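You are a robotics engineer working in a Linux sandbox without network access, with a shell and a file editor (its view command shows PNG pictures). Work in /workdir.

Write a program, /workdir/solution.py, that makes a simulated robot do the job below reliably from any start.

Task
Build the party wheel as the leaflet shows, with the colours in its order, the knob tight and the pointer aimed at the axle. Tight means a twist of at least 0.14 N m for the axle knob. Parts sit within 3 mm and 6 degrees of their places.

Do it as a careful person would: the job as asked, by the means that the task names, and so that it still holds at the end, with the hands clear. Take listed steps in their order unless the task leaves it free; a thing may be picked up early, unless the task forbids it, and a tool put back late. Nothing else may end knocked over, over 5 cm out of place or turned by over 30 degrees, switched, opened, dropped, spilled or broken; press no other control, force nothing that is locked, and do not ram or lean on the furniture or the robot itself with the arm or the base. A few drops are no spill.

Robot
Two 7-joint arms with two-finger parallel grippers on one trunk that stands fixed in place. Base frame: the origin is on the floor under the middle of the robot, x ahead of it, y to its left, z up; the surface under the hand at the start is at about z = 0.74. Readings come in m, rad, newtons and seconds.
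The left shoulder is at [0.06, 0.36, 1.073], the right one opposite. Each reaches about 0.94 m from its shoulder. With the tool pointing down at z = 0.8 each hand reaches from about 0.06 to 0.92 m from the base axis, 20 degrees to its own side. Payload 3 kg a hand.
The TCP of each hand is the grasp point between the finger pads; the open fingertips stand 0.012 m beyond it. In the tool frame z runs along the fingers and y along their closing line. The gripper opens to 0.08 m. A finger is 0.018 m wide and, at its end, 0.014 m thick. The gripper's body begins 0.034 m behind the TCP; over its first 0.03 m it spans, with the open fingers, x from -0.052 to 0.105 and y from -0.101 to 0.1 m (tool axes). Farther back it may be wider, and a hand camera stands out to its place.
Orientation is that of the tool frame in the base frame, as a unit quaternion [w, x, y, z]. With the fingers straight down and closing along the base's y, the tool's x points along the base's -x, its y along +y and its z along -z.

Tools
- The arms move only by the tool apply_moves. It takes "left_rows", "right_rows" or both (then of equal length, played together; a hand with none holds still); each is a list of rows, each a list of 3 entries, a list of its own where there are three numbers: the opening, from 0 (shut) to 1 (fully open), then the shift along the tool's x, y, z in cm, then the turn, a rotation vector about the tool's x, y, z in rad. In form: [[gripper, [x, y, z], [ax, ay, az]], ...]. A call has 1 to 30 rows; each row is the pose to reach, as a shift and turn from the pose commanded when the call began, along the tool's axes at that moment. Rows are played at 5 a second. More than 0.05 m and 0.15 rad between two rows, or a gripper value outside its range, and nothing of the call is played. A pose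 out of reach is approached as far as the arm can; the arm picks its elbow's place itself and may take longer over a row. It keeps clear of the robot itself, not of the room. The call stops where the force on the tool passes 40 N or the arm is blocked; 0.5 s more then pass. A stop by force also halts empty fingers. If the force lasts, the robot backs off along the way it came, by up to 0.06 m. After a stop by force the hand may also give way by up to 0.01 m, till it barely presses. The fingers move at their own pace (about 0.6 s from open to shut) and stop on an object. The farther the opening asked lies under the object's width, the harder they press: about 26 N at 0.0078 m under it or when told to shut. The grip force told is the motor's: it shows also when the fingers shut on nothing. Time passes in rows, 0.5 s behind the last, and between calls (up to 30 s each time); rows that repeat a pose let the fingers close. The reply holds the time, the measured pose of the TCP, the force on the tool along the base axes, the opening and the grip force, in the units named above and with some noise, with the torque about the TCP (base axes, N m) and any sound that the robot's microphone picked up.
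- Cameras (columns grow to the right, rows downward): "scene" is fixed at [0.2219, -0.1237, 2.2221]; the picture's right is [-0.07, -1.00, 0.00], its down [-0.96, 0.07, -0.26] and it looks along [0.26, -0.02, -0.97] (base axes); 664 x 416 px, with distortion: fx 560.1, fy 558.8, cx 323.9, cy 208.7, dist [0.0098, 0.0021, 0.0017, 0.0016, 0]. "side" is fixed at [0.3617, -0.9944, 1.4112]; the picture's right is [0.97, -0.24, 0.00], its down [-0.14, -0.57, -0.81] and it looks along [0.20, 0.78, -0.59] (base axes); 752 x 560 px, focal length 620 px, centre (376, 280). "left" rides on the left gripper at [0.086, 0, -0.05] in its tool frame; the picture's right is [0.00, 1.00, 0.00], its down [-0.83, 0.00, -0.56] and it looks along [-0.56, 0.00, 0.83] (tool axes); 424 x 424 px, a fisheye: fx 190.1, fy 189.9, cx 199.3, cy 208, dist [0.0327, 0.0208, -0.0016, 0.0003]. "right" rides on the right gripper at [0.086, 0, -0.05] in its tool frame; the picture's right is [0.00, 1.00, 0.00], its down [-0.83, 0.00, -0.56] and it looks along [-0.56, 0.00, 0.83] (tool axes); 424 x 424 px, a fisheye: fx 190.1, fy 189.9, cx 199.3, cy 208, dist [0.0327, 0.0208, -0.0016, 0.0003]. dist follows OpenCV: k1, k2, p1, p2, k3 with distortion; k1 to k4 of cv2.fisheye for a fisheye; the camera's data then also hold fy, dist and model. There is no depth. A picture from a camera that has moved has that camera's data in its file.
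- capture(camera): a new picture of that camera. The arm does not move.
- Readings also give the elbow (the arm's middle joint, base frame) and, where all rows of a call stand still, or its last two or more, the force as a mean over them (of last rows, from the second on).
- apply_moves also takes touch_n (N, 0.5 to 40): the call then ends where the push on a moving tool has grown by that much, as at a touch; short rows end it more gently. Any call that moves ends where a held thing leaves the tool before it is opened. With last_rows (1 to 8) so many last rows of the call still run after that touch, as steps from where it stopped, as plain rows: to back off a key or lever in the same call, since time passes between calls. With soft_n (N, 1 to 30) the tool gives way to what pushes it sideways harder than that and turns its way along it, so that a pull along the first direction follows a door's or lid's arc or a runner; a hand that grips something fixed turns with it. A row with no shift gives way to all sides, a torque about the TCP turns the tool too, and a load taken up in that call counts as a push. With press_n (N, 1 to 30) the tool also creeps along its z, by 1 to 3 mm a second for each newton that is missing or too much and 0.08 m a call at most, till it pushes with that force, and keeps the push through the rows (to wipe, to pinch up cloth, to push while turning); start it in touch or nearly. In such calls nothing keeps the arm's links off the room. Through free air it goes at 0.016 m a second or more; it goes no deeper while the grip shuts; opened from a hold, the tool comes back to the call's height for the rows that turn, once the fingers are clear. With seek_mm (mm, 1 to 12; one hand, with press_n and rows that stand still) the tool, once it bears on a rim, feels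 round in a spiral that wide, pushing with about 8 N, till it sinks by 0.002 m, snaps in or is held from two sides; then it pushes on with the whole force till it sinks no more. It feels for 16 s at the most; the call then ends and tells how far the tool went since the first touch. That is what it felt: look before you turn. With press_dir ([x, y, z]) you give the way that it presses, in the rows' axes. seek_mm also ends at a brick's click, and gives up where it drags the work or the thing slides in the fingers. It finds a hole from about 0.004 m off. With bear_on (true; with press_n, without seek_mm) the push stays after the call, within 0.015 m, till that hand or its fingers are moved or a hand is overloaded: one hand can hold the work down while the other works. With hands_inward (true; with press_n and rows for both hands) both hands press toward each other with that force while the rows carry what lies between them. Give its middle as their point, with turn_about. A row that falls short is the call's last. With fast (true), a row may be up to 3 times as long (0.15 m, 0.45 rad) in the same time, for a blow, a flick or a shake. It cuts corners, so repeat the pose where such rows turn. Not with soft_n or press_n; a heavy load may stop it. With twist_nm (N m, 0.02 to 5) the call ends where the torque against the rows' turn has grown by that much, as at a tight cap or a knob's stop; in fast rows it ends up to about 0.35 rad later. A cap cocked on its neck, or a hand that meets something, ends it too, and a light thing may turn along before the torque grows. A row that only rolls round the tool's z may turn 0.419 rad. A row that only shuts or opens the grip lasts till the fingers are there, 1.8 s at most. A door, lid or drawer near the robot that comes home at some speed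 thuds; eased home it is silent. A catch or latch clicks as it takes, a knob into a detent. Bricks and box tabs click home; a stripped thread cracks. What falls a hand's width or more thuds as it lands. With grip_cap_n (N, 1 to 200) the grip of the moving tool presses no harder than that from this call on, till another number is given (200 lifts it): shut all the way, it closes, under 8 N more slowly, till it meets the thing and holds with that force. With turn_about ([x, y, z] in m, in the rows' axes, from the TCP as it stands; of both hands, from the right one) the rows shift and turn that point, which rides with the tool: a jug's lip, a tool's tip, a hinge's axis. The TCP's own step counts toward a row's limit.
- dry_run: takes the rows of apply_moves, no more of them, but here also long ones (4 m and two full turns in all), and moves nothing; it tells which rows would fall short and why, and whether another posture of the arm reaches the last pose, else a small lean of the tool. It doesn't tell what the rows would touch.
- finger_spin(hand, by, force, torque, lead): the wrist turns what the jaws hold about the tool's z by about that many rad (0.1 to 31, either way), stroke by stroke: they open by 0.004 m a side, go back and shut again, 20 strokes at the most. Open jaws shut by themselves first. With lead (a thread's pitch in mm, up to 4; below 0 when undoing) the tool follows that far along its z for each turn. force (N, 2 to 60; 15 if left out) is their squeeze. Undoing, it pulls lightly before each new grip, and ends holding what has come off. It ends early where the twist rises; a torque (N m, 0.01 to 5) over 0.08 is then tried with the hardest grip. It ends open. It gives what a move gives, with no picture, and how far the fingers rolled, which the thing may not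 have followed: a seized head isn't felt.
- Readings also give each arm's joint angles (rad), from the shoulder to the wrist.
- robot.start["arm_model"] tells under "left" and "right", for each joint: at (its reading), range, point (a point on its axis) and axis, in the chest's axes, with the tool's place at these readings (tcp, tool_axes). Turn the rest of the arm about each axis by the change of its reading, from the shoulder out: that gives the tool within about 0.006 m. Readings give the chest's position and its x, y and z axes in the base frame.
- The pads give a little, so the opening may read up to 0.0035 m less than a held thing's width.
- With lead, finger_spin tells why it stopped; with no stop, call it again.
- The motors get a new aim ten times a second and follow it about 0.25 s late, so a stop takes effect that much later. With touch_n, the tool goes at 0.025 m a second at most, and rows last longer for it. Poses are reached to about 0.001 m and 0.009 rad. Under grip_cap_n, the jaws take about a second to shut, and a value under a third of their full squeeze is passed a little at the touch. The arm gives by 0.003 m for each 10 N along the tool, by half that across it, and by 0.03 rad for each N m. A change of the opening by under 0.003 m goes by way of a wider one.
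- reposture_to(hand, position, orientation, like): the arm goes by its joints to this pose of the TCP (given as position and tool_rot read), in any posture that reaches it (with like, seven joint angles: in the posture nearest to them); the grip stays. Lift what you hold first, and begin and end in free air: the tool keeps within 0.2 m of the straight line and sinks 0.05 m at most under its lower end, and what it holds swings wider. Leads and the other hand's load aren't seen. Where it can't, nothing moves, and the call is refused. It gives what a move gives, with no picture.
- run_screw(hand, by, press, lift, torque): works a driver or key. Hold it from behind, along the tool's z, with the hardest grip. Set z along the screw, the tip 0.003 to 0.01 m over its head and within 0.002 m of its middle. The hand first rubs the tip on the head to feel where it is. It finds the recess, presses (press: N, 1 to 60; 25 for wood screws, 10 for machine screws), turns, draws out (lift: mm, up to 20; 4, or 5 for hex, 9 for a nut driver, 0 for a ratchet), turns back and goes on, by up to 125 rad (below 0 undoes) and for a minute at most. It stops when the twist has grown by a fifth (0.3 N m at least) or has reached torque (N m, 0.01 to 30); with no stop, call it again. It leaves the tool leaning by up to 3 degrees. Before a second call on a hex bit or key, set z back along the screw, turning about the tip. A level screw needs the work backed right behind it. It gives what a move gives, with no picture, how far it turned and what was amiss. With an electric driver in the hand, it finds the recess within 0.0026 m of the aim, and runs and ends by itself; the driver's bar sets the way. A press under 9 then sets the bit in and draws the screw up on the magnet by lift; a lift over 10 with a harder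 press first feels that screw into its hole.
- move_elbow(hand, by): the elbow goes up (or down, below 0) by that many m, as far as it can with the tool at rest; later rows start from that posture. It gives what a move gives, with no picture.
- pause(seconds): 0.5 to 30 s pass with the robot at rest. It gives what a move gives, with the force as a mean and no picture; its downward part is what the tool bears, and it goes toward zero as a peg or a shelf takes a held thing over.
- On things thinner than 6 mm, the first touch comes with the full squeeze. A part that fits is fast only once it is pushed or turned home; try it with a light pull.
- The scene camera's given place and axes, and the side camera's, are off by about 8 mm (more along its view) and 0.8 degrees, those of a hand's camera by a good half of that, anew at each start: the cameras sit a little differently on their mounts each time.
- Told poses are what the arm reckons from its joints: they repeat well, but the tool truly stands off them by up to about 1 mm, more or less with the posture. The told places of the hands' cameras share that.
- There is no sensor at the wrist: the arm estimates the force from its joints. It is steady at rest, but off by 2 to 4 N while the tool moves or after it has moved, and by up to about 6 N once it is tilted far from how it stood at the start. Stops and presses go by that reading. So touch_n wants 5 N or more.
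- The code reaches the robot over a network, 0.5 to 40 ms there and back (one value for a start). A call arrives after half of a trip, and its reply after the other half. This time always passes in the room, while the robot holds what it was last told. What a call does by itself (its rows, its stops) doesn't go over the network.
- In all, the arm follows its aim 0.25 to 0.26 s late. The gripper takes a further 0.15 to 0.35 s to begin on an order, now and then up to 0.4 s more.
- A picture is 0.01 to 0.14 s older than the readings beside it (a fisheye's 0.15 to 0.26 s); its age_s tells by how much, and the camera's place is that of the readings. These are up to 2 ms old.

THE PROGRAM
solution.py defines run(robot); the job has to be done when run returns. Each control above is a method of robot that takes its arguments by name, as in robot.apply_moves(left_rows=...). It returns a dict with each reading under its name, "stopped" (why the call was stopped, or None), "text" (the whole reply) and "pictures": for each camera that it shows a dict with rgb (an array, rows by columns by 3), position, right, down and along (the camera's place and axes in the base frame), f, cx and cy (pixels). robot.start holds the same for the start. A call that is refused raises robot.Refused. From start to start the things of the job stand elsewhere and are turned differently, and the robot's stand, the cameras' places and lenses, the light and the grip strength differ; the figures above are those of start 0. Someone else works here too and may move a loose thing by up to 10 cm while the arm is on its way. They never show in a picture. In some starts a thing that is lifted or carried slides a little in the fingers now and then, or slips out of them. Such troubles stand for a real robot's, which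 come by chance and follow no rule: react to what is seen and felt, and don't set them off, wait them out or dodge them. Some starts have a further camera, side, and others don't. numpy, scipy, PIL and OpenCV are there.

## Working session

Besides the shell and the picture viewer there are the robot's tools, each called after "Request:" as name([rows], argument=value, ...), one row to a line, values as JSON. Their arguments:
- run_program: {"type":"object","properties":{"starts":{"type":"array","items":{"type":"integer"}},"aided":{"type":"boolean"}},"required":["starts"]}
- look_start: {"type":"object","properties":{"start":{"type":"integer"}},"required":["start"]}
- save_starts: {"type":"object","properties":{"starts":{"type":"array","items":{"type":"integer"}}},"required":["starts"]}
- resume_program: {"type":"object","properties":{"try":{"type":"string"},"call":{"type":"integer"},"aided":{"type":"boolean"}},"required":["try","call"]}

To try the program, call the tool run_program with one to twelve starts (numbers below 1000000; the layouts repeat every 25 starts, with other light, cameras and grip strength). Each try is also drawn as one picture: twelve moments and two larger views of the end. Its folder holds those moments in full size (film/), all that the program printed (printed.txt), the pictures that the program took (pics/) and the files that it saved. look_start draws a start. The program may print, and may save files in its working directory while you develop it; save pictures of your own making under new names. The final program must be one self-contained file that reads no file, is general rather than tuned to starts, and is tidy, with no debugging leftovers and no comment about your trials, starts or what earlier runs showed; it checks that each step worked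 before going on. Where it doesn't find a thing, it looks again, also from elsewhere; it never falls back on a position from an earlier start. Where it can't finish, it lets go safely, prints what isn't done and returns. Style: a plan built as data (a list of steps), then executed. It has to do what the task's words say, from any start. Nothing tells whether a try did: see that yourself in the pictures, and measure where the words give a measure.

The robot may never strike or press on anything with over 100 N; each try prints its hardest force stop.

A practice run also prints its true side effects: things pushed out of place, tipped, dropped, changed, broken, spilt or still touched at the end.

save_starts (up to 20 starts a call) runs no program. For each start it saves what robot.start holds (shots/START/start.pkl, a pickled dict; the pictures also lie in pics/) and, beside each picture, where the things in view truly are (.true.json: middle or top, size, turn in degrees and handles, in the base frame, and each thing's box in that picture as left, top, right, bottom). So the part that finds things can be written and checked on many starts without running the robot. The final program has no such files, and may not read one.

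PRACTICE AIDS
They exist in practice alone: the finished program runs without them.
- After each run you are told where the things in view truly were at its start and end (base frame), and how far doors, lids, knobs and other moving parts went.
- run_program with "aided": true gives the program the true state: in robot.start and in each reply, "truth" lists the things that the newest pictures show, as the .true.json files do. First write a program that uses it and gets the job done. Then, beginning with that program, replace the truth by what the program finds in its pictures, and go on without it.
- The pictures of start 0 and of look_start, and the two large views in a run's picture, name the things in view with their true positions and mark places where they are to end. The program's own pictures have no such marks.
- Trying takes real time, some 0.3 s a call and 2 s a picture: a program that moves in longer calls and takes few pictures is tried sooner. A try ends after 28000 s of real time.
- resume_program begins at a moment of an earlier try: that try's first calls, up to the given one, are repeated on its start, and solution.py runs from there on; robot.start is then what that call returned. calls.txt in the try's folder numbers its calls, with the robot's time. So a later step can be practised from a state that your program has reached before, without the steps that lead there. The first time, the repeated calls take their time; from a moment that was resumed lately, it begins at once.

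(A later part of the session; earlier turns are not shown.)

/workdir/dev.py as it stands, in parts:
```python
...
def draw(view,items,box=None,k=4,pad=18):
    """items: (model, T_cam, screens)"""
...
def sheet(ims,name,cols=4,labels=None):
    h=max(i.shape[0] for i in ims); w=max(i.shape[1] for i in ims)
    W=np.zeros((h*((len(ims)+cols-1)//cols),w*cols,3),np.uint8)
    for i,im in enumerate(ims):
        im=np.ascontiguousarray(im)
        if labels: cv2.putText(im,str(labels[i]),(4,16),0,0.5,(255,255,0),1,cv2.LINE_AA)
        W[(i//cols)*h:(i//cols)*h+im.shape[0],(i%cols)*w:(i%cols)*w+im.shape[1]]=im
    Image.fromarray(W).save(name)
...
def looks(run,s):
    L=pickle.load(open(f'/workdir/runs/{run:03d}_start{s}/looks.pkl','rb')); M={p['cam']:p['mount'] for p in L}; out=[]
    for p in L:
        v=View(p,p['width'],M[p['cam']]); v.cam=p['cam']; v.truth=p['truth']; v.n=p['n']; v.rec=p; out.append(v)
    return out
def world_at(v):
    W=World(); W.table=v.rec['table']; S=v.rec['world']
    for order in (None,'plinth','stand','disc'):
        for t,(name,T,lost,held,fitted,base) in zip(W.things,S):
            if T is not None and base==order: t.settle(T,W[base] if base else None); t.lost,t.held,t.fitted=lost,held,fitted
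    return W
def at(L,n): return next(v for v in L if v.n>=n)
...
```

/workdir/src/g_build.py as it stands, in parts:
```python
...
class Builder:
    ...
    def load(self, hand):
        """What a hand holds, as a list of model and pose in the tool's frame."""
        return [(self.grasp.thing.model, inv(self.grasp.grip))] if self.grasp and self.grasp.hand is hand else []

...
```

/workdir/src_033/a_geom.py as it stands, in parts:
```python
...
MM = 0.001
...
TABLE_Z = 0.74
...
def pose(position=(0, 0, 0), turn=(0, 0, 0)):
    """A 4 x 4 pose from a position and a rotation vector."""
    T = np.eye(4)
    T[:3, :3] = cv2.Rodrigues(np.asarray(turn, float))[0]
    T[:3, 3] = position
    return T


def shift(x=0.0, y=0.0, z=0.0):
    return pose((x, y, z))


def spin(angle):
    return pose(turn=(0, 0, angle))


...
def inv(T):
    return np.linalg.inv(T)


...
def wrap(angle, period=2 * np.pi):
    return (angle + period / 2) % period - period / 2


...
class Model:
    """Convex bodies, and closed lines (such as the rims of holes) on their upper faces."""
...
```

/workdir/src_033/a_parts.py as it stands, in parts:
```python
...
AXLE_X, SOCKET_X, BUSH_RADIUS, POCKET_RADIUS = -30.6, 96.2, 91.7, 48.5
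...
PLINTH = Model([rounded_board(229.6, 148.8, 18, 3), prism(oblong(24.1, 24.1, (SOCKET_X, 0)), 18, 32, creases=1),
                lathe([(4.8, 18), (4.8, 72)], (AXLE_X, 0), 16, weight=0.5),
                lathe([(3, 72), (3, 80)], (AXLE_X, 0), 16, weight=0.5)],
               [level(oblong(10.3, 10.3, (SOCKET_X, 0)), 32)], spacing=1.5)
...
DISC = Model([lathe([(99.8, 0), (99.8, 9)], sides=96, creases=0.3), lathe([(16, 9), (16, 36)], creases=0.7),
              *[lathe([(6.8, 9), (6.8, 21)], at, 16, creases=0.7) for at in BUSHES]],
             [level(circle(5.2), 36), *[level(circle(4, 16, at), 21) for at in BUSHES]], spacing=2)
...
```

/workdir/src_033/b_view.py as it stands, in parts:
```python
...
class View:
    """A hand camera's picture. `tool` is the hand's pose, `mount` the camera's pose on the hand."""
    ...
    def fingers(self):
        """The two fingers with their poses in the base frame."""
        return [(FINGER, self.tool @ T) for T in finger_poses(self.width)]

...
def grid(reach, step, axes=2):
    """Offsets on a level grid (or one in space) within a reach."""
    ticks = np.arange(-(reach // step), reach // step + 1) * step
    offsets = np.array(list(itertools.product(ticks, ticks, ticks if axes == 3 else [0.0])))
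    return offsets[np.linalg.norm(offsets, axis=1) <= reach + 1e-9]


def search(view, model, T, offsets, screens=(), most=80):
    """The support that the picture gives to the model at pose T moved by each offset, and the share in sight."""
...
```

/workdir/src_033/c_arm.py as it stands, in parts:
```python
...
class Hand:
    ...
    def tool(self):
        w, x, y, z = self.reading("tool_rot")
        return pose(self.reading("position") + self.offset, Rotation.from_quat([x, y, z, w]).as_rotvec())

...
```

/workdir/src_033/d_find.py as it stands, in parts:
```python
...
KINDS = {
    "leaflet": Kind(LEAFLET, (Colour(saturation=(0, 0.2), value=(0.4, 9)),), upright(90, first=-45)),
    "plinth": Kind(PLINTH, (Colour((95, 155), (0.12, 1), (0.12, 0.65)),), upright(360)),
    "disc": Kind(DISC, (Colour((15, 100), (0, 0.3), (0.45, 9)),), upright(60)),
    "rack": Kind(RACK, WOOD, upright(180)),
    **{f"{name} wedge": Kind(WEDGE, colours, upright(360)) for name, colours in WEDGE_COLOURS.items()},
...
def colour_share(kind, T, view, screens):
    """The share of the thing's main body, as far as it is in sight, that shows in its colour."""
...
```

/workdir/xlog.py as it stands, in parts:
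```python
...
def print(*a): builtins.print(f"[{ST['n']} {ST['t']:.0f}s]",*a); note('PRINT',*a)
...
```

```bash
cd /workdir && cat src/b_view.py | sed -n 1,260p; sed -n 1,140p src/a_parts.py
```

```text
# ---------------------------------------------------------------- pictures

TINTS = np.array([[0.33, 0.34, 0.33], [1.0, -1.0, 0.0], [0.0, 0.8, -0.8]], np.float32)
TABLE_RGB = np.array([0.55, 0.435, 0.335], np.float32)


@dataclass(frozen=True)
class Colour:
    """Ranges of hue (degrees), saturation and value, under a light that gives the table TABLE_RGB."""
    hue: tuple = (0, 360)
    saturation: tuple = (0, 1)
    value: tuple = (0, 9)

    def holds(self, hsv):
        hue, saturation, value = np.moveaxis(hsv, -1, 0)
        return (((hue - self.hue[0]) % 360 <= self.hue[1] - self.hue[0])
                & (saturation >= self.saturation[0]) & (saturation <= self.saturation[1])
                & (value >= self.value[0]) & (value <= self.value[1]))


TABLE_COLOUR = Colour((22, 34), (0.27, 0.58), (0.3, 0.85))


def to_hsv(rgb):
    return cv2.cvtColor(rgb, cv2.COLOR_RGB2HSV)


def sample(image, pixels):
    """The image's values at an array of (column, row) places."""
    flat = np.asarray(pixels, np.float32).reshape(-1, 2)
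    padded = np.resize(flat, (max(1, -(-len(flat) // 1024)), 1024, 2))
    values = cv2.remap(image, padded, None, cv2.INTER_LINEAR, borderMode=cv2.BORDER_REPLICATE)
    return values.reshape(-1, *image.shape[2:])[:len(flat)].reshape(pixels.shape[:-1] + image.shape[2:])


class View:
    """A hand camera's picture. `tool` is the hand's pose, `mount` the camera's pose on the hand."""

    def __init__(self, picture, width, mount):
        told = np.eye(4)
        told[:3] = np.array([picture[k] for k in ("right", "down", "along", "position")]).T
        told[:3, :3] = Rotation.from_matrix(told[:3, :3]).as_matrix()
        self.tool, self.mount, self.width = told @ inv(NOMINAL_MOUNT), mount, width
        self.focus = np.array([picture["f"], picture.get("fy", picture["f"])])
        self.centre = np.array([picture["cx"], picture["cy"]])
        self.bend = np.r_[np.asarray(picture.get("dist", np.zeros(4)))[3::-1], 1.0]
        self.rgb = np.asarray(picture["rgb"], np.float32)
        tints = cv2.GaussianBlur(self.rgb @ TINTS.T, (0, 0), 0.6)
        self.slopes = [cv2.Sobel(tints, -1, dx, 1 - dx, scale=1 / 8) for dx in (1, 0)]
        across, down = self.slopes
        self.tensor = np.dstack([(across * across).sum(2), (across * down).sum(2), (down * down).sum(2)])
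        self.grain = float(np.sqrt(np.median((self.tensor[..., 0] + self.tensor[..., 2])[40:260, 80:320])))

    @property
    def camera(self):
        return self.tool @ self.mount

    def lens(self, points):
        """The pixels of points that are given in the camera's frame."""
        aside = np.hypot(points[..., 0], points[..., 1]) + 1e-12
        angle = np.minimum(np.arctan2(aside, points[..., 2]), 1.5)
        bent = angle * np.polyval(self.bend, angle ** 2)
        return self.centre + self.focus * points[..., :2] * (bent / aside)[..., None]

    def pixels(self, points):
        return self.lens(moved(inv(self.camera), points))

    def covers(self, points):
        """Which points of the camera's frame are in the lens's field, clear of the hand's body."""
        rays = unit(points)
        return (rays[..., 2] > 0.55) & (rays[..., 1] < 0.74 * rays[..., 2])

    def fingers(self):
        """The two fingers with their poses in the base frame."""
        return [(FINGER, self.tool @ T) for T in finger_poses(self.width)]

    @cached_property
    def balanced(self):
        """The picture under a light that gives the table its usual colour."""
        below = (grid(0.28, 0.008) + (0.58, self.tool[1, 3], TABLE_Z)).clip(None, (1, 0.42, 1))
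        points = moved(inv(self.camera), below)
        colours = sample(self.rgb, self.lens(points[self.covers(points)])) / 255
        brown = colours[Colour((12, 42), (0.34, 0.7)).holds(to_hsv(colours[None])[0])] if len(colours) else colours
        table = np.median(brown, axis=0) if len(brown) > 50 else TABLE_RGB
        return cv2.GaussianBlur(self.rgb / 255, (0, 0), 0.7) * TABLE_RGB / table

    @cached_property
    def bare(self):
        """An image that is 1 where the bare table shows."""
        return TABLE_COLOUR.holds(to_hsv(self.balanced)).astype(np.float32)

    @cached_property
    def hsv(self):
        """The picture's hue, saturation and value, with the shade on the table evened out."""
        sums = cv2.blur(cv2.blur(np.dstack([self.balanced * self.bare[..., None], self.bare]), (45, 45)), (45, 45))
        local = (sums[..., :3] + 0.1 * TABLE_RGB) / (sums[..., 3:] + 0.1)
        return to_hsv(self.balanced * TABLE_RGB / local)

    def mask(self, bodies):
        """An image that is 0 where one of these bodies shows and 1 elsewhere."""
        mask = np.ones(self.rgb.shape[:2], np.float32)
        for model, T in bodies:
            for solid in model.solids:
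                corners = moved(inv(self.camera) @ T, solid.corners)
                if (corners[:, 2] > 0).any():
                    cv2.fillConvexPoly(mask, cv2.convexHull(self.lens(corners).astype(np.int32)), 0)
        return cv2.erode(mask, np.ones((3, 3)))

    @cached_property
    def past_fingers(self):
        return self.mask(self.fingers())

    def detail(self, points):
        """How finely level ground at these points shows, in pixels a square millimetre, and the points' pixels."""
        inside = moved(inv(self.camera), points)
        pixels, distance = self.lens(inside), np.linalg.norm(inside, axis=-1)
        detail = (self.focus[0] * MM) ** 2 * np.maximum(self.camera[2, 3] - points[..., 2], 0) / distance ** 3
        return detail * self.covers(inside) * sample(self.past_fingers, pixels), pixels


class Sight:
    """The edges of a model as they should show in a view; `T` leads from the model to the camera."""

    def __init__(self, view, model, T, screens=(), most=250):
        self.view = view
        eye = inv(T)[:3, 3]
        points, tangents, weight = model.outline(eye, most)
        seen = view.covers(moved(T, points))
        for screen, S in screens:
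            into = inv(S) @ T
            seen &= ~screen.hides(moved(into, points), moved(into, eye))
        self.share = seen.mean() if len(seen) else 0.0
        self.points, self.tangents, self.weight = points[seen], tangents[seen], weight[seen]

    def lines(self, T):
        """The pixels of the edge points and the edges' normals there."""
        at = self.view.lens(moved(T, self.points))
        way = unit(self.view.lens(moved(T, self.points + 0.1 * MM * self.tangents)) - at)
        return at, way[:, ::-1] * (1, -1)

    def agreement(self, at, normals):
        """How well each edge at these pixels agrees with the picture: 0 for not at all, 1 at best."""
        xx, xy, yy = np.moveaxis(sample(self.view.tensor, at), -1, 0)
        nx, ny = normals.T
        across = np.maximum(0, xx * nx ** 2 + 2 * xy * nx * ny + yy * ny ** 2)
        lengthwise = np.maximum(0, xx + yy - across)
        return (np.sqrt(across) - np.sqrt(lengthwise)) / (np.sqrt(xx + yy) + 2 * self.view.grain + 1)

    def support(self, at, normals):
        return self.agreement(at, normals) @ self.weight / (self.weight.sum() + 1e-9)

    def match(self, T, reach):
        """For each edge point, the nearby edge of the picture: its pixel, normal and weight."""
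        at, normals = self.lines(T)
        steps = np.arange(-reach - 0.5, reach + 0.51, 0.5)
        slope = 0
        for aside in (-0.8, 0, 0.8):
            places = (at + aside * normals[:, ::-1] * (1, -1))[:, None] + steps[:, None] * normals[:, None]
            slope = slope + sum(sample(s, places) * normals[:, None, k, None] for k, s in enumerate(self.view.slopes))
        power = np.linalg.norm(slope, axis=2) / 3
        before, peak, after = power[:, :-2], power[:, 1:-1], power[:, 2:]
        merit = peak * ((peak >= before) & (peak > after)) * np.exp(-(steps[1:-1] / reach) ** 2)
        best = np.arange(len(at)), merit.argmax(1)
        rows, k = best
        low, high = power[rows, np.maximum(k - 1, 0)], power[rows, np.minimum(k + 3, len(steps) - 1)]
        centre = (before[best] - after[best] + 2 * (low - high)) / 10
        curve = (2 * (low + high) - before[best] - after[best] - 2 * peak[best]) / 7
        offset = steps[k + 1] + 0.5 * np.clip(centre / np.minimum(curve, -1e-3), -1, 1)
        strength = merit[best] ** 2 / (merit[best] ** 2 + (3 * self.view.grain + 1) ** 2)
        return at + offset[:, None] * normals, normals, self.weight * strength


def adjust(scene, spread, reaches=(4, 2.5, 1.5, 1.5)):
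    """Fit numbers x (zero give or take `spread`) so that the models' edges meet the pictures' edges.

    scene(x) lists (view, model, pose in the camera, screens). Returns x and each entry's support.
    """
    spread = np.asarray(spread, float)
    x = np.zeros(len(spread))
    for reach in reaches:
        entries = scene(x)
        sights = [Sight(*entry) for entry in entries]
        matches = [s.match(entry[2], reach) for s, entry in zip(sights, entries)]
        weight = np.concatenate([m[2] for m in matches])

        def misses(y):
            return np.concatenate([((s.view.lens(moved(entry[2], s.points)) - at) * normals).sum(1)
                                   for s, entry, (at, normals, _) in zip(sights, scene(y), matches)])

        miss = misses(x)
        J = np.array([(misses(x + d) - miss) / 1e-3 for d in np.diag(spread) * 1e-3]).T
        step = np.zeros(len(x))
        for _ in range(6):
            W = J.T * weight / (1 + ((miss + J @ step) / (0.25 * reach)) ** 2)
            step = -np.linalg.solve(W @ J + np.eye(len(x)), W @ miss + x / spread)
        x = x + step * spread
    return x, [s.support(*s.lines(entry[2])) for s, entry in zip(sights, scene(x))]


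def grid(reach, step, axes=2):
    """Offsets on a level grid (or one in space) within a reach."""
    ticks = np.arange(-(reach // step), reach // step + 1) * step
    offsets = np.array(list(itertools.product(ticks, ticks, ticks if axes == 3 else [0.0])))
    return offsets[np.linalg.norm(offsets, axis=1) <= reach + 1e-9]


def search(view, model, T, offsets, screens=(), most=80):
    """The support that the picture gives to the model at pose T moved by each offset, and the share in sight."""
    to_camera = inv(view.camera)
    sight = Sight(view, model, to_camera @ T, [(m, to_camera @ S) for m, S in screens], most)
    if len(sight.points) < 8:
        return np.zeros(len(offsets)), 0.0
    points = moved(to_camera @ T, sight.points) + (offsets @ to_camera[:3, :3].T)[:, None]
    return sight.support(view.lens(points), sight.lines(to_camera @ T)[1]), sight.share


# ---------------------------------------------------------------- the parts (mm, z up from each one's foot)

def rounded_board(length, width, height, radius):
    rings = []
    for angle in np.radians([0, 30, 60, 90]):
        bulge, rise = radius * np.cos(angle), radius * np.sin(angle)
        outline = (oblong(length - 2 * radius, width - 2 * radius)[:, None] + circle(bulge, 12)).reshape(-1, 2)
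        rings += [level(outline, radius - rise), level(outline, height - radius + rise)]
    return Solid(np.concatenate(rings).round(6), weight=0.6)


SIXTHS = [spin(k * np.pi / 3) for k in range(6)]
AXLE_X, SOCKET_X, BUSH_RADIUS, POCKET_RADIUS = -30.6, 96.2, 91.7, 48.5
BUSHES = circle(BUSH_RADIUS, 6)
WEDGE_ARC = np.radians(np.linspace(-28, 28, 9))

PLINTH = Model([rounded_board(229.6, 148.8, 18, 3), prism(oblong(24.1, 24.1, (SOCKET_X, 0)), 18, 32, creases=1),
                lathe([(4.8, 18), (4.8, 72)], (AXLE_X, 0), 16, weight=0.5),
                lathe([(3, 72), (3, 80)], (AXLE_X, 0), 16, weight=0.5)],
               [level(oblong(10.3, 10.3, (SOCKET_X, 0)), 32)], spacing=1.5)
RING = Model([lathe([(19.9, 0), (19.9, 10)], creases=1)], [level(circle(5.25), 10)])
DISC = Model([lathe([(99.8, 0), (99.8, 9)], sides=96, creases=0.3), lathe([(16, 9), (16, 36)], creases=0.7),
              *[lathe([(6.8, 9), (6.8, 21)], at, 16, creases=0.7) for at in BUSHES]],
             [level(circle(5.2), 36), *[level(circle(4, 16, at), 21) for at in BUSHES]], spacing=2)
RIM = Model(DISC.solids[:2], DISC.lines[:1], spacing=2)
BUSH_RING = Model(DISC.solids[2:], spacing=10)
WEDGE = Model([prism(np.r_[np.c_[78.8 * np.cos(WEDGE_ARC) - POCKET_RADIUS, 78.8 * np.sin(WEDGE_ARC)],
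                           [(-30.3, 7.7), (-30.3, -7.7)]], 0, 7),
               prism(oblong(18.3, 8.8, (-2, 0)), 7, 21.7, weight=0.6, creases=0.7)])
PEG = Model([lathe([(5.8, 11), (5.8, 27), (5, 30), (2.9, 32), (0.2, 32.7)], sides=16, creases=0),
             lathe([(2.8, 0), (2.8, 11)], sides=12, creases=0)], spacing=0.7)
WASHER = Model([lathe([(19, 0), (19, 8)], creases=1)], [level(circle(5.4), 8)])
KNOB = Model([lathe([(14.7, 4), (14.7, 17.2), (11, 19.6), (5, 21.3)], creases=0),
              lathe([(7, 0), (7, 4)], weight=0)])
POST = Model([prism(oblong(15.4, 15.4), 14, 58, creases=1), prism(oblong(7.8, 7.8), 58, 70, creases=1),
              prism(oblong(9.8, 9.8), 0, 14, creases=1)])
STAND = Model([prism(oblong(40.1, 40.1), 0, 17.4, creases=1)])
POINTER = Model([prism(np.array([(-23, 10), (-23, -10), (8.3, 10), (8.3, -10), (45.4, 0)]), 0, 10, creases=0.2)],
                [level(oblong(8.3, 8.3), 10)])
TABLE = Model([prism(oblong(850, 1300), -1, 0)], spacing=10)
RACK = Model([prism(oblong(32, 236), 0, 19, creases=0.7)])
PAGE = shift(z=3 * MM) @ pitch(np.radians(30))
LEAFLET = Model([prism(oblong(40, 420, (20, 0)), 0, 3, weight=0), prism(oblong(190, 420, (95, 0)), 0, 3, weight=0),
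                 prism(oblong(2, 420, (1, 0)), 0, 298, creases=0).placed(PAGE)], spacing=4)
```

```bash
cd /workdir && cat > r1.py <<'E'
import dev,sys
from dev import *
L=looks(33,248)
ims=[];lab=[]
for n in (117,119,135,137,181,224,249,331):
    v=at(L,n); W=world_at(v)
    i=L.index(v); W2=world_at(L[i+1])
    C=inv(v.camera)
    ims.append(draw(v,[(PLINTH,C@W2['plinth'].pose,[(DISC,C@W2['disc'].pose)])],box=(0,0,424),k=1)); lab.append(n)
sheet(ims,'v/a.png',4,lab)
print([x for x in at(L,119).truth if 'plinth' in x['name']])
E
OMP_NUM_THREADS=1 python r1.py
```

```text
[{'name': 'wheel plinth', 'centre': [0.606, -0.205, 0.78], 'size': [0.231, 0.15, 0.081], 'yaw': -89.0, 'tilt': 0, 'foot_top_z': [0.74, 0.821]}]
```

View /workdir/v/a.png

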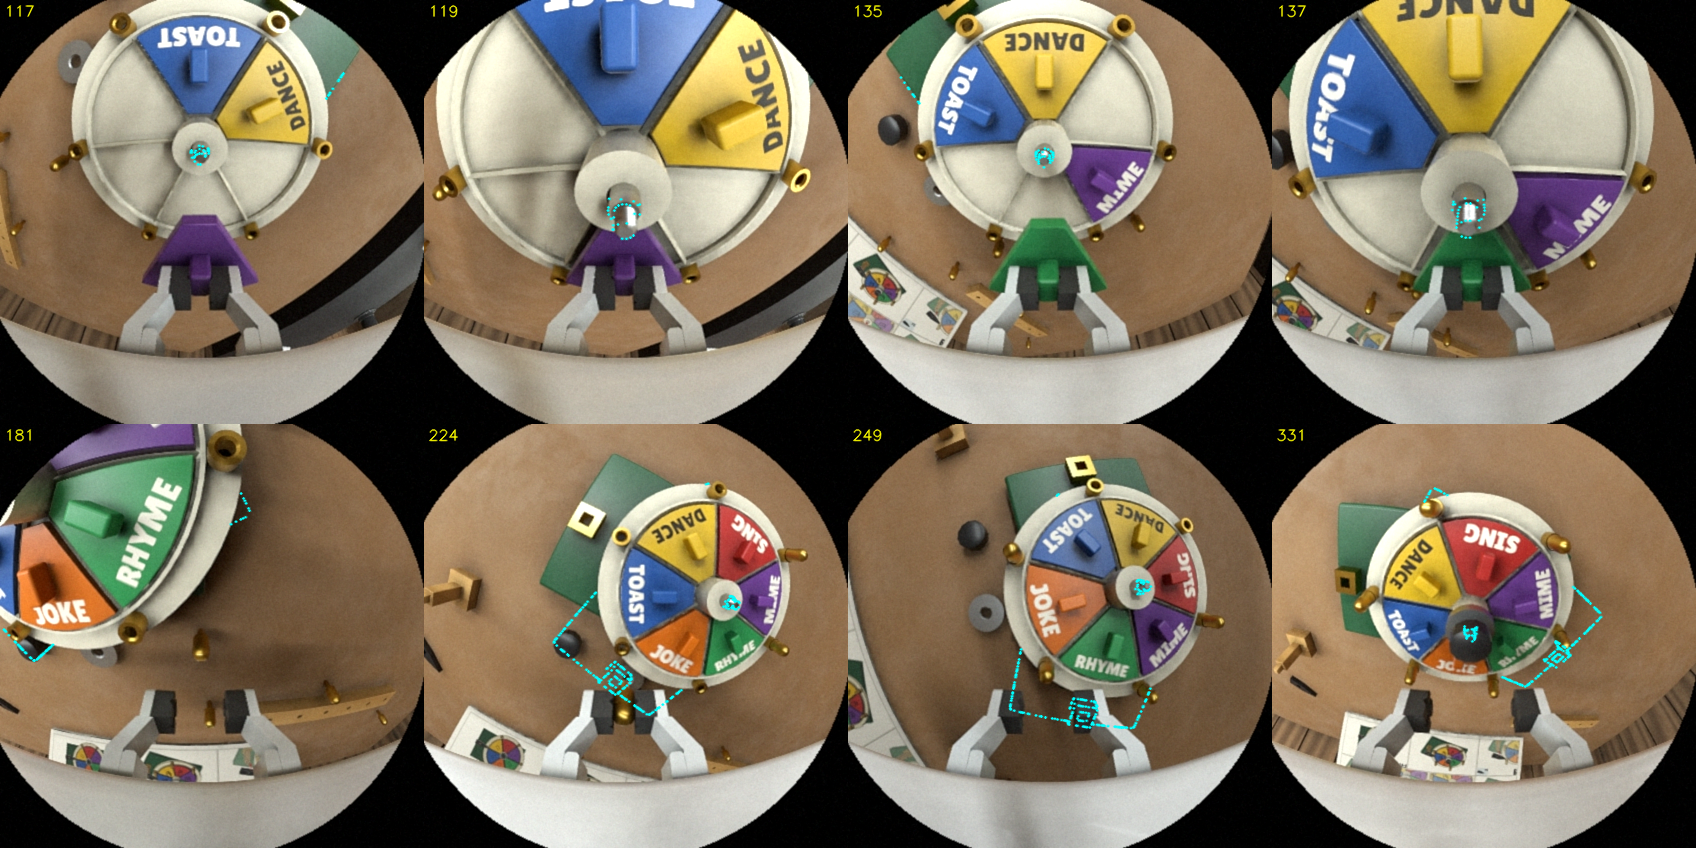

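```bash
cd /workdir && cat > r2.py <<'E'
import dev,sys,time
from dev import *
BOARD=Model(PLINTH.solids[:2],PLINTH.lines,spacing=1.5)
out=[]
for run,s in [(33,x) for x in map(int,sys.argv[2:])]:
    L=looks(run,s); yaw=None
    for i,v in enumerate(L[:-1]):
        W=world_at(L[i+1])
        tr=[x for x in v.truth if x['name']=='wheel plinth']
        if not W['disc'].fitted or not tr or i%2: continue
        D=W['disc'].pose; axle=D[:3,3]*(1,1,0)
        c=np.array(tr[0]['centre'])-axle; a=np.arctan2(c[1],c[0]); y=np.radians(tr[0]['yaw'])
        y=y if abs(wrap(y-a))<1.6 else y+np.pi
        T=shift(*axle[:2],TABLE_Z)@spin(y)@shift(-AXLE_X*MM)
        h=v.rec['held']; hiding=[(DISC,D)]+([(KINDS[h[0]].model,v.tool@inv(h[2]))] if h and h[1]==v.cam else [])
        sc=v.fingers()+hiding
        rows=[]
        for dy in np.radians(np.r_[-1.2,-.6,0,.6,1.2,np.arange(6,355,4.)]):
            S=pose(axle)@spin(dy)@pose(-axle)@T
            su,sh=search(v,BOARD,S,grid(0,1),sc,300)
            rows.append((su[0],sh,colour_share(KINDS['plinth'],S,v,sc) if su[0]>0.1 or abs(dy)<0.03 else 0))
        out.append((s,v.n,np.array(rows)))
pickle.dump(out,open(sys.argv[1],'wb'))
E
export OMP_NUM_THREADS=1; (time python r2.py r2a.pkl 248 228 237 238) & (python r2.py r2b.pkl 239 244 226 230); wait
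cat > r3.py <<'E'
import pickle,numpy as np
np.set_printoptions(suppress=True,precision=2,linewidth=200)
O=pickle.load(open('r2a.pkl','rb'))+pickle.load(open('r2b.pkl','rb'))
T=np.array([r[:5][r[:5,0].argmax()] for s,n,r in O]); F=np.concatenate([r[5:] for s,n,r in O])
print(len(O))
for lo,hi in [(0,.001),(.001,.03),(.03,.06),(.06,.1),(.1,.15),(.15,.25),(.25,.4),(.4,1)]:
    t=T[(T[:,1]>=lo)&(T[:,1]<hi)]; f=F[(F[:,1]>=lo)&(F[:,1]<hi)]
    if len(t): print(lo,hi,len(t),'true sup',np.percentile(t[:,0],[0,5,25,50]),'col',np.percentile(t[:,2],[0,5,25,50]),'false',len(f),np.percentile(f[:,0],[90,99,99.9,100]),'false*col',np.percentile(f[:,0]*np.minimum(1,f[:,2]/.35),[99,99.9,100]))
E
python r3.py
```

```text
Still running in the background as job /tmp/bash_jobs.1000/5995260bba14 (pid 10662).bash: 10666 Killed                     ( python r2.py r2b.pkl 239 244 226 230 )
```

```bash
cd /workdir && kill -- -$(cat /tmp/bash_jobs.1000/5995260bba14/pid); cat /tmp/bash_jobs.1000/5995260bba14/std*; ls -la r2*.pkl; free -m
```

```text
bash: line 277: 10666 Killed                     ( python r2.py r2b.pkl 239 244 226 230 )

real	12m0.430s
user	1m27.851s
sys	2m39.334s
Traceback (most recent call last):
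  File "/workdir/r3.py", line 3, in <module>
    O=pickle.load(open('r2a.pkl','rb'))+pickle.load(open('r2b.pkl','rb'))
                                                    ~~~~^^^^^^^^^^^^^^^^
FileNotFoundError: [Errno 2] No such file or directory: 'r2b.pkl'
-rw-r--r-- 1 agent agent 463979 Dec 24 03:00 r2a.pkl
               total        used        free      shared  buff/cache   available
Mem:            3984         285        3769          13         109        3699
Swap:              0           0           0bash: kill: (-10662) - No such process
```

```bash
cd /workdir && sed -i "s/+pickle.load(open('r2b.pkl','rb'))//" r3.py && timeout 60 python r3.py
cat >> dev.py <<'E'
def records(run,s):
    L=pickle.load(open(f'/workdir/runs/{run:03d}_start{s}/looks.pkl','rb')); M={p['cam']:p['mount'] for p in L}
    for p in L: p['mount']=M[p['cam']]
    return L
def view_of(p):
    v=View(p,p['width'],p['mount']); v.cam=p['cam']; v.truth=p['truth']; v.n=p['n']; v.rec=p; return v
def world_of(p):
    class V: rec=p
    return world_at(V)
E
```

```text
204
0 0.001 45 true sup [0. 0. 0. 0.] col [0.35 0.35 0.35 0.35] false 4715 [0. 0. 0. 0.] false*col [0. 0. 0.]
0.001 0.03 3 true sup [0.43 0.43 0.44 0.46] col [0.35 0.35 0.35 0.35] false 98 [0.33 0.7  0.75 0.76] false*col [0.7  0.75 0.76]
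0.03 0.06 7 true sup [0.34 0.36 0.46 0.53] col [0.35 0.35 0.35 0.35] false 716 [0.34 0.61 0.67 0.7 ] false*col [0.61 0.67 0.7 ]
0.06 0.1 9 true sup [0.19 0.24 0.33 0.47] col [0.12 0.21 0.35 0.78] false 674 [0.2  0.58 0.63 0.65] false*col [0.56 0.63 0.65]
0.1 0.15 10 true sup [0.1  0.14 0.4  0.55] col [0.06 0.06 0.22 0.55] false 844 [0.2  0.46 0.57 0.59] false*col [0.38 0.57 0.59]
0.15 0.25 17 true sup [0.32 0.33 0.42 0.53] col [0.03 0.13 0.33 0.59] false 1663 [0.23 0.38 0.58 0.66] false*col [0.32 0.43 0.48]
0.25 0.4 31 true sup [0.29 0.3  0.4  0.47] col [0.01 0.18 0.59 0.79] false 2618 [0.11 0.37 0.48 0.52] false*col [0.18 0.42 0.47]
0.4 1 82 true sup [0.32 0.37 0.48 0.53] col [0.24 0.4  0.53 0.67] false 6624 [0.06 0.22 0.41 0.45] false*col [0.17 0.26 0.3 ]
```

```bash
cd /workdir && cat > r4.py <<'E'
import pickle,numpy as np
np.set_printoptions(suppress=True,precision=2,linewidth=200)
O=pickle.load(open('r2a.pkl','rb')); A=np.r_[-1.2,-.6,0,.6,1.2,np.arange(6,355,4.)]
for s,n,r in O:
    t=r[:5][r[:5,0].argmax()]; f=r[5:]; m=f[:,0]*(f[:,1]>0.15); k=m.argmax()
    if m[k]>0.33 or (t[1]>0.1 and t[0]<0.33): print(s,n,'true',t,'false',A[5+k],f[k])
E
timeout 60 python r4.py
```

```text
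248 90 true [0.32 0.34 0.44] false 18.0 [0.47 0.3  0.55]
248 128 true [0.53 0.28 0.75] false 354.0 [0.44 0.26 0.79]
248 352 true [0.19 0.14 0.68] false 26.0 [0.07 0.31 0.  ]
248 371 true [0.29 0.27 0.07] false 30.0 [0.22 0.35 0.06]
248 472 true [0.1  0.13 0.06] false 218.0 [0.11 0.16 0.09]
248 513 true [0.32 0.17 0.33] false 354.0 [0.12 0.16 0.15]
228 131 true [0.58 0.13 0.83] false 354.0 [0.42 0.16 0.93]
228 177 true [0.3  0.28 0.84] false 334.0 [0.11 0.45 0.05]
228 236 true [0.29 0.29 0.89] false 354.0 [0.15 0.22 0.72]
228 305 true [0.58 0.47 0.24] false 74.0 [0.41 0.2  0.2 ]
228 376 true [0.47 0.17 0.34] false 6.0 [0.35 0.17 0.12]
228 421 true [0.32 0.46 0.95] false 282.0 [0.13 0.24 0.04]
237 78 true [0.55 0.12 0.35] false 350.0 [0.37 0.15 0.78]
237 204 true [0.46 0.45 0.39] false 182.0 [0.34 0.18 0.12]
237 232 true [0.55 0.18 0.68] false 6.0 [0.42 0.21 0.78]
237 375 true [0.45 0.29 0.39] false 6.0 [0.41 0.29 0.39]
238 71 true [0.55 0.22 0.52] false 174.0 [0.48 0.19 0.68]
238 180 true [0.65 0.27 0.01] false 274.0 [0.66 0.23 0.01]
238 203 true [0.64 0.54 0.57] false 270.0 [0.36 0.19 0.47]
238 336 true [0.33 0.45 0.92] false 314.0 [0.09 0.4  0.  ]
238 343 true [0.59 0.48 0.52] false 54.0 [0.4  0.2  0.21]
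```

```bash
cd /workdir && grep -n "find_wheel" src/*.py; grep -H "moved plinth\|PRINT haul" runs/02[0-9]_*/detail.txt runs/03*/detail.txt | cut -c1-150 | head -40; echo; grep -HE "plinth s-1.00 d([0-9.]+)/-?([3-9]|[1-9][0-9])\." runs/02[7-9]_*/detail.txt runs/03*/detail.txt | grep -v start248 | cut -c1-170 | head -40
```

```text
src/e_world.py:166:        if finding.sight >= IN_SIGHT and finding.score < SURE and self.find_wheel([view], screens, finding.score + 0.1):
src/e_world.py:224:    def find_wheel(self, views, screens, least):
runs/020_start125/detail.txt:[31 72s] PRINT moved plinth 94 err[1.1 0.7 0. ] tilt 0
runs/022_start153/detail.txt:[414 1020s] PRINT haul knob
runs/022_start153/detail.txt:[442 1095s] PRINT haul knob
runs/022_start153/detail.txt:[470 1204s] PRINT haul knob
runs/022_start162/detail.txt:[341 635s] PRINT haul disc
runs/022_start162/detail.txt:[408 876s] PRINT haul disc
runs/022_start162/detail.txt:[436 993s] PRINT haul disc
runs/022_start173/detail.txt:[31 71s] PRINT moved plinth 98 err[ 0.9 -0.5  0. ] tilt 0
runs/024_start162/detail.txt:[333 551s] PRINT haul disc
runs/028_start220/detail.txt:[32 69s] PRINT moved plinth 100 err[1.1 1.6 0. ] tilt 0
runs/033_start233/detail.txt:[32 74s] PRINT moved plinth 75 err[-0.5 -0.   0. ] tilt 0

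runs/027_start206/detail.txt:[130 229s]   look right plinth s-1.00 d3.7/-7.2 err[-1.3 -3.1 -0. ] tilt 0; disc s-1.00 d0.7/-0.1 err[-0.1  0.5  0. ] tilt 0
runs/027_start206/detail.txt:[136 236s]   look right plinth s-1.00 d7.5/-14.3 err[-4.6 -9.9 -0. ] tilt 0; disc s-1.00 d0.7/0.1 err[0.5 0.3 0. ] tilt 0
runs/027_start206/detail.txt:[146 251s]   look right plinth s-1.00 d11.2/21.2 err[ 0.4  0.1 -0. ] tilt 0; disc s-1.00 d0.2/0.0 err[0.4 0.3 0. ] tilt 0
runs/027_start211/detail.txt:[113 206s]   look right plinth s-1.00 d5.3/10.7 err[ 5.1  0.8 -0. ] tilt 0; disc s-1.00 d0.7/0.0 err[-0.6  1.1  0. ] tilt 0
runs/027_start211/detail.txt:[119 214s]   look right plinth s-1.00 d13.6/25.1 err[17.6  6.1 -0. ] tilt 0; disc s-1.00 d0.6/-0.1 err[-0.3  0.6  0. ] tilt 0
runs/027_start211/detail.txt:[129 231s]   look right plinth s-1.00 d7.7/-13.2 err[11.6  1.2 -0. ] tilt 0; disc s-1.00 d1.8/0.0 err[-0.  -1.2  0. ] tilt 0
runs/027_start211/detail.txt:[131 235s]   look right plinth s-1.00 d11.6/-22.6 err[ 0.1 -0.5 -0. ] tilt 0; disc s-1.00 d0.3/-0.1 err[ 0.2 -1.   0. ] tilt 0
runs/027_start211/detail.txt:[146 258s]   look right plinth s-1.00 d11.6/-22.7 err[-11.2   2.8  -0. ] tilt 0; disc s-1.00 d1.0/0.1 err[ 0.6 -0.5  0. ] tilt 0
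runs/027_start211/detail.txt:[148 263s]   look right plinth s-1.00 d3.5/7.2 err[-7.9  1.7 -0. ] tilt 0; disc s-1.00 d0.4/-0.0 err[ 0.5 -0.1  0. ] tilt 0
runs/027_start211/detail.txt:[180 314s]   look right plinth s-1.00 d8.5/15.7 err[ 0.3 -0.2 -0. ] tilt 0; disc s-1.00 d0.8/-0.2 err[ 0.1 -0.9  0. ] tilt 0
runs/027_start211/detail.txt:[202 374s]   look left plinth s-1.00 d5.2/-8.4 err[-3.8  2.2 -0. ] tilt 0
runs/027_start211/detail.txt:[205 383s]   look left plinth s-1.00 d4.9/9.7 err[ 0.9  0.6 -0. ] tilt 0; peg s0.46 d1.4/0.0 err[ 0.5 -0.5  0.4] tilt 0
runs/028_start215/detail.txt:[160 282s]   look right plinth s-1.00 d5.9/10.7 err[ 5.   1.3 -0. ] tilt 0; disc s-1.00 d0.3/0.3 err[-0.2  0.9  0. ] tilt 0
runs/028_start215/detail.txt:[167 291s]   look right plinth s-1.00 d14.0/26.3 err[17.1  8.4 -0. ] tilt 0; disc s-1.00 d0.4/-0.4 err[-0.3  1.2  0. ] tilt 0
runs/028_start215/detail.txt:[177 307s]   look right plinth s-1.00 d14.4/-28.7 err[ 4.5  1.4 -0. ] tilt 0; disc s-1.00 d1.0/0.2 err[0.7 1.1 0. ] tilt 0
runs/028_start215/detail.txt:[179 312s]   look right plinth s-1.00 d5.9/-10.7 err[-1.3  0.4 -0. ] tilt 0; disc s-1.00 d0.3/0.2 err[0.5 0.9 0. ] tilt 0
runs/028_start216/detail.txt:[125 222s]   look right plinth s-1.00 d4.7/7.1 err[ 1.6  4.9 -0. ] tilt 0; disc s-1.00 d1.0/0.2 err[0.5 1.3 0. ] tilt 0
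runs/028_start216/detail.txt:[131 230s]   look right plinth s-1.00 d4.7/-7.2 err[-0.1  0.6 -0. ] tilt 0; disc s-1.00 d0.8/-0.1 err[0.2 0.5 0. ] tilt 0
runs/028_start217/detail.txt:[114 219s]   look right plinth s-1.00 d1.3/3.6 err[ 1.3 -1.  -0. ] tilt 0; disc s-1.00 d0.5/-0.1 err[-0.1  0.9  0. ] tilt 0
runs/028_start217/detail.txt:[121 228s]   look right plinth s-1.00 d15.4/-28.6 err[-8.5 10.9 -0. ] tilt 0; disc s-1.00 d0.5/0.1 err[-0.1  0.3  0. ] tilt 0
runs/028_start217/detail.txt:[131 242s]   look right plinth s-1.00 d12.9/24.8 err[-1.   0.3 -0. ] tilt 0; disc s-1.00 d0.9/0.1 err[-0.8 -0.2  0. ] tilt 0
runs/028_start217/detail.txt:[150 272s]   look right plinth s-1.00 d14.8/28.6 err[13. -5. -0.] tilt 0; disc s-1.00 d1.0/-0.0 err[-0.6  1.2  0. ] tilt 0
runs/028_start217/detail.txt:[156 280s]   look right plinth s-1.00 d14.7/-28.7 err[-0.3  1.3 -0. ] tilt 0; disc s-1.00 d0.5/0.1 err[-0.1  1.   0. ] tilt 0
runs/028_start219/detail.txt:[134 244s]   look right plinth s-1.00 d11.7/22.7 err[ 7.6 -6.9  0. ] tilt 0; disc s-1.00 d1.0/0.1 err[0.6 0.9 0. ] tilt 0
runs/028_start219/detail.txt:[141 252s]   look right plinth s-1.00 d11.7/-22.6 err[-0.6  1.4  0. ] tilt 0; disc s-1.00 d0.6/-0.0 err[0.6 0.3 0. ] tilt 0
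runs/028_start219/detail.txt:[189 328s]   look right plinth s-1.00 d4.0/10.7 err[ 2.8 -2.9  0. ] tilt 0; disc s-1.00 d1.7/-0.1 err[-0.4  0.7  0. ] tilt 0
runs/028_start219/detail.txt:[197 341s]   look right plinth s-1.00 d3.5/7.2 err[ 5.  -5.2  0. ] tilt 0; disc s-1.00 d0.9/-0.4 err[0.1 1.  0. ] tilt 0
runs/028_start219/detail.txt:[207 360s]   look right plinth s-1.00 d7.6/-17.7 err[-0.5  0.   0. ] tilt 0; disc s-1.00 d2.1/0.1 err[ 0.2 -1.1  0. ] tilt 0
runs/028_start220/detail.txt:[121 212s]   look right plinth s-1.00 d14.8/28.6 err[ 3.3 15.3 -0. ] tilt 0; disc s-1.00 d0.4/0.1 err[-1.2  0.7  0. ] tilt 0
runs/028_start220/detail.txt:[127 219s]   look right plinth s-1.00 d2.5/4.8 err[ 3.3 17.8 -0. ] tilt 0; disc s-1.00 d0.1/-0.1 err[-0.3  0.6  0. ] tilt 0
runs/028_start220/detail.txt:[137 236s]   look right plinth s-1.00 d14.9/-29.0 err[ 1.8  3.  -0. ] tilt 0; disc s-1.00 d1.8/-0.0 err[1.4 0.9 0. ] tilt 0
runs/028_start220/detail.txt:[139 240s]   look right plinth s-1.00 d1.9/-3.8 err[ 0.7  1.5 -0. ] tilt 0; disc s-1.00 d0.6/0.0 err[0.9 1.1 0. ] tilt 0
runs/028_start220/detail.txt:[158 269s]   look right plinth s-1.00 d5.7/10.7 err[ 1.9  6.9 -0. ] tilt 0; disc s-1.00 d0.1/-0.2 err[-0.6  1.6  0. ] tilt 0
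runs/028_start220/detail.txt:[173 292s]   look right plinth s-1.00 d6.3/-10.9 err[ 0.8  0.7 -0. ] tilt 0; disc s-1.00 d1.0/0.0 err[0.4 0.9 0. ] tilt 0
runs/028_start220/detail.txt:[194 327s]   look right plinth s-1.00 d9.8/-16.7 err[-5.8 -5.4 -0. ] tilt 0; disc s-1.00 d0.5/-0.1 err[-0.2  1.5  0. ] tilt 0
runs/028_start220/detail.txt:[211 350s]   look right plinth s-1.00 d9.5/18.2 err[ 0.6  0.9 -0. ] tilt 0; disc s-1.00 d0.9/0.0 err[0.4 0.4 0. ] tilt 0
runs/028_start222/detail.txt:[134 243s]   look right plinth s-1.00 d13.8/26.3 err[10.7 -8.8  0. ] tilt 0; disc s-1.00 d0.4/0.0 err[1.2 0.9 0. ] tilt 0
runs/028_start222/detail.txt:[141 252s]   look right plinth s-1.00 d14.0/-26.2 err[0.9 1.2 0. ] tilt 0; disc s-1.00 d0.1/-0.0 err[1.1 0.9 0. ] tilt 0; peg s0.26 d5.2/0.0 
runs/033_start226/detail.txt:[176 312s]   look right plinth s-1.00 d6.7/13.1 err[-3.3 -6.8 -0. ] tilt 0; disc s-1.00 d0.4/0.3 err[0.3 0.2 0. ] tilt 0
runs/033_start226/detail.txt:[181 319s]   look right plinth s-1.00 d6.9/13.1 err[ -5.2 -13.4  -0. ] tilt 0; disc s-1.00 d0.2/0.3 err[0.1 0.4 0. ] tilt 0
```

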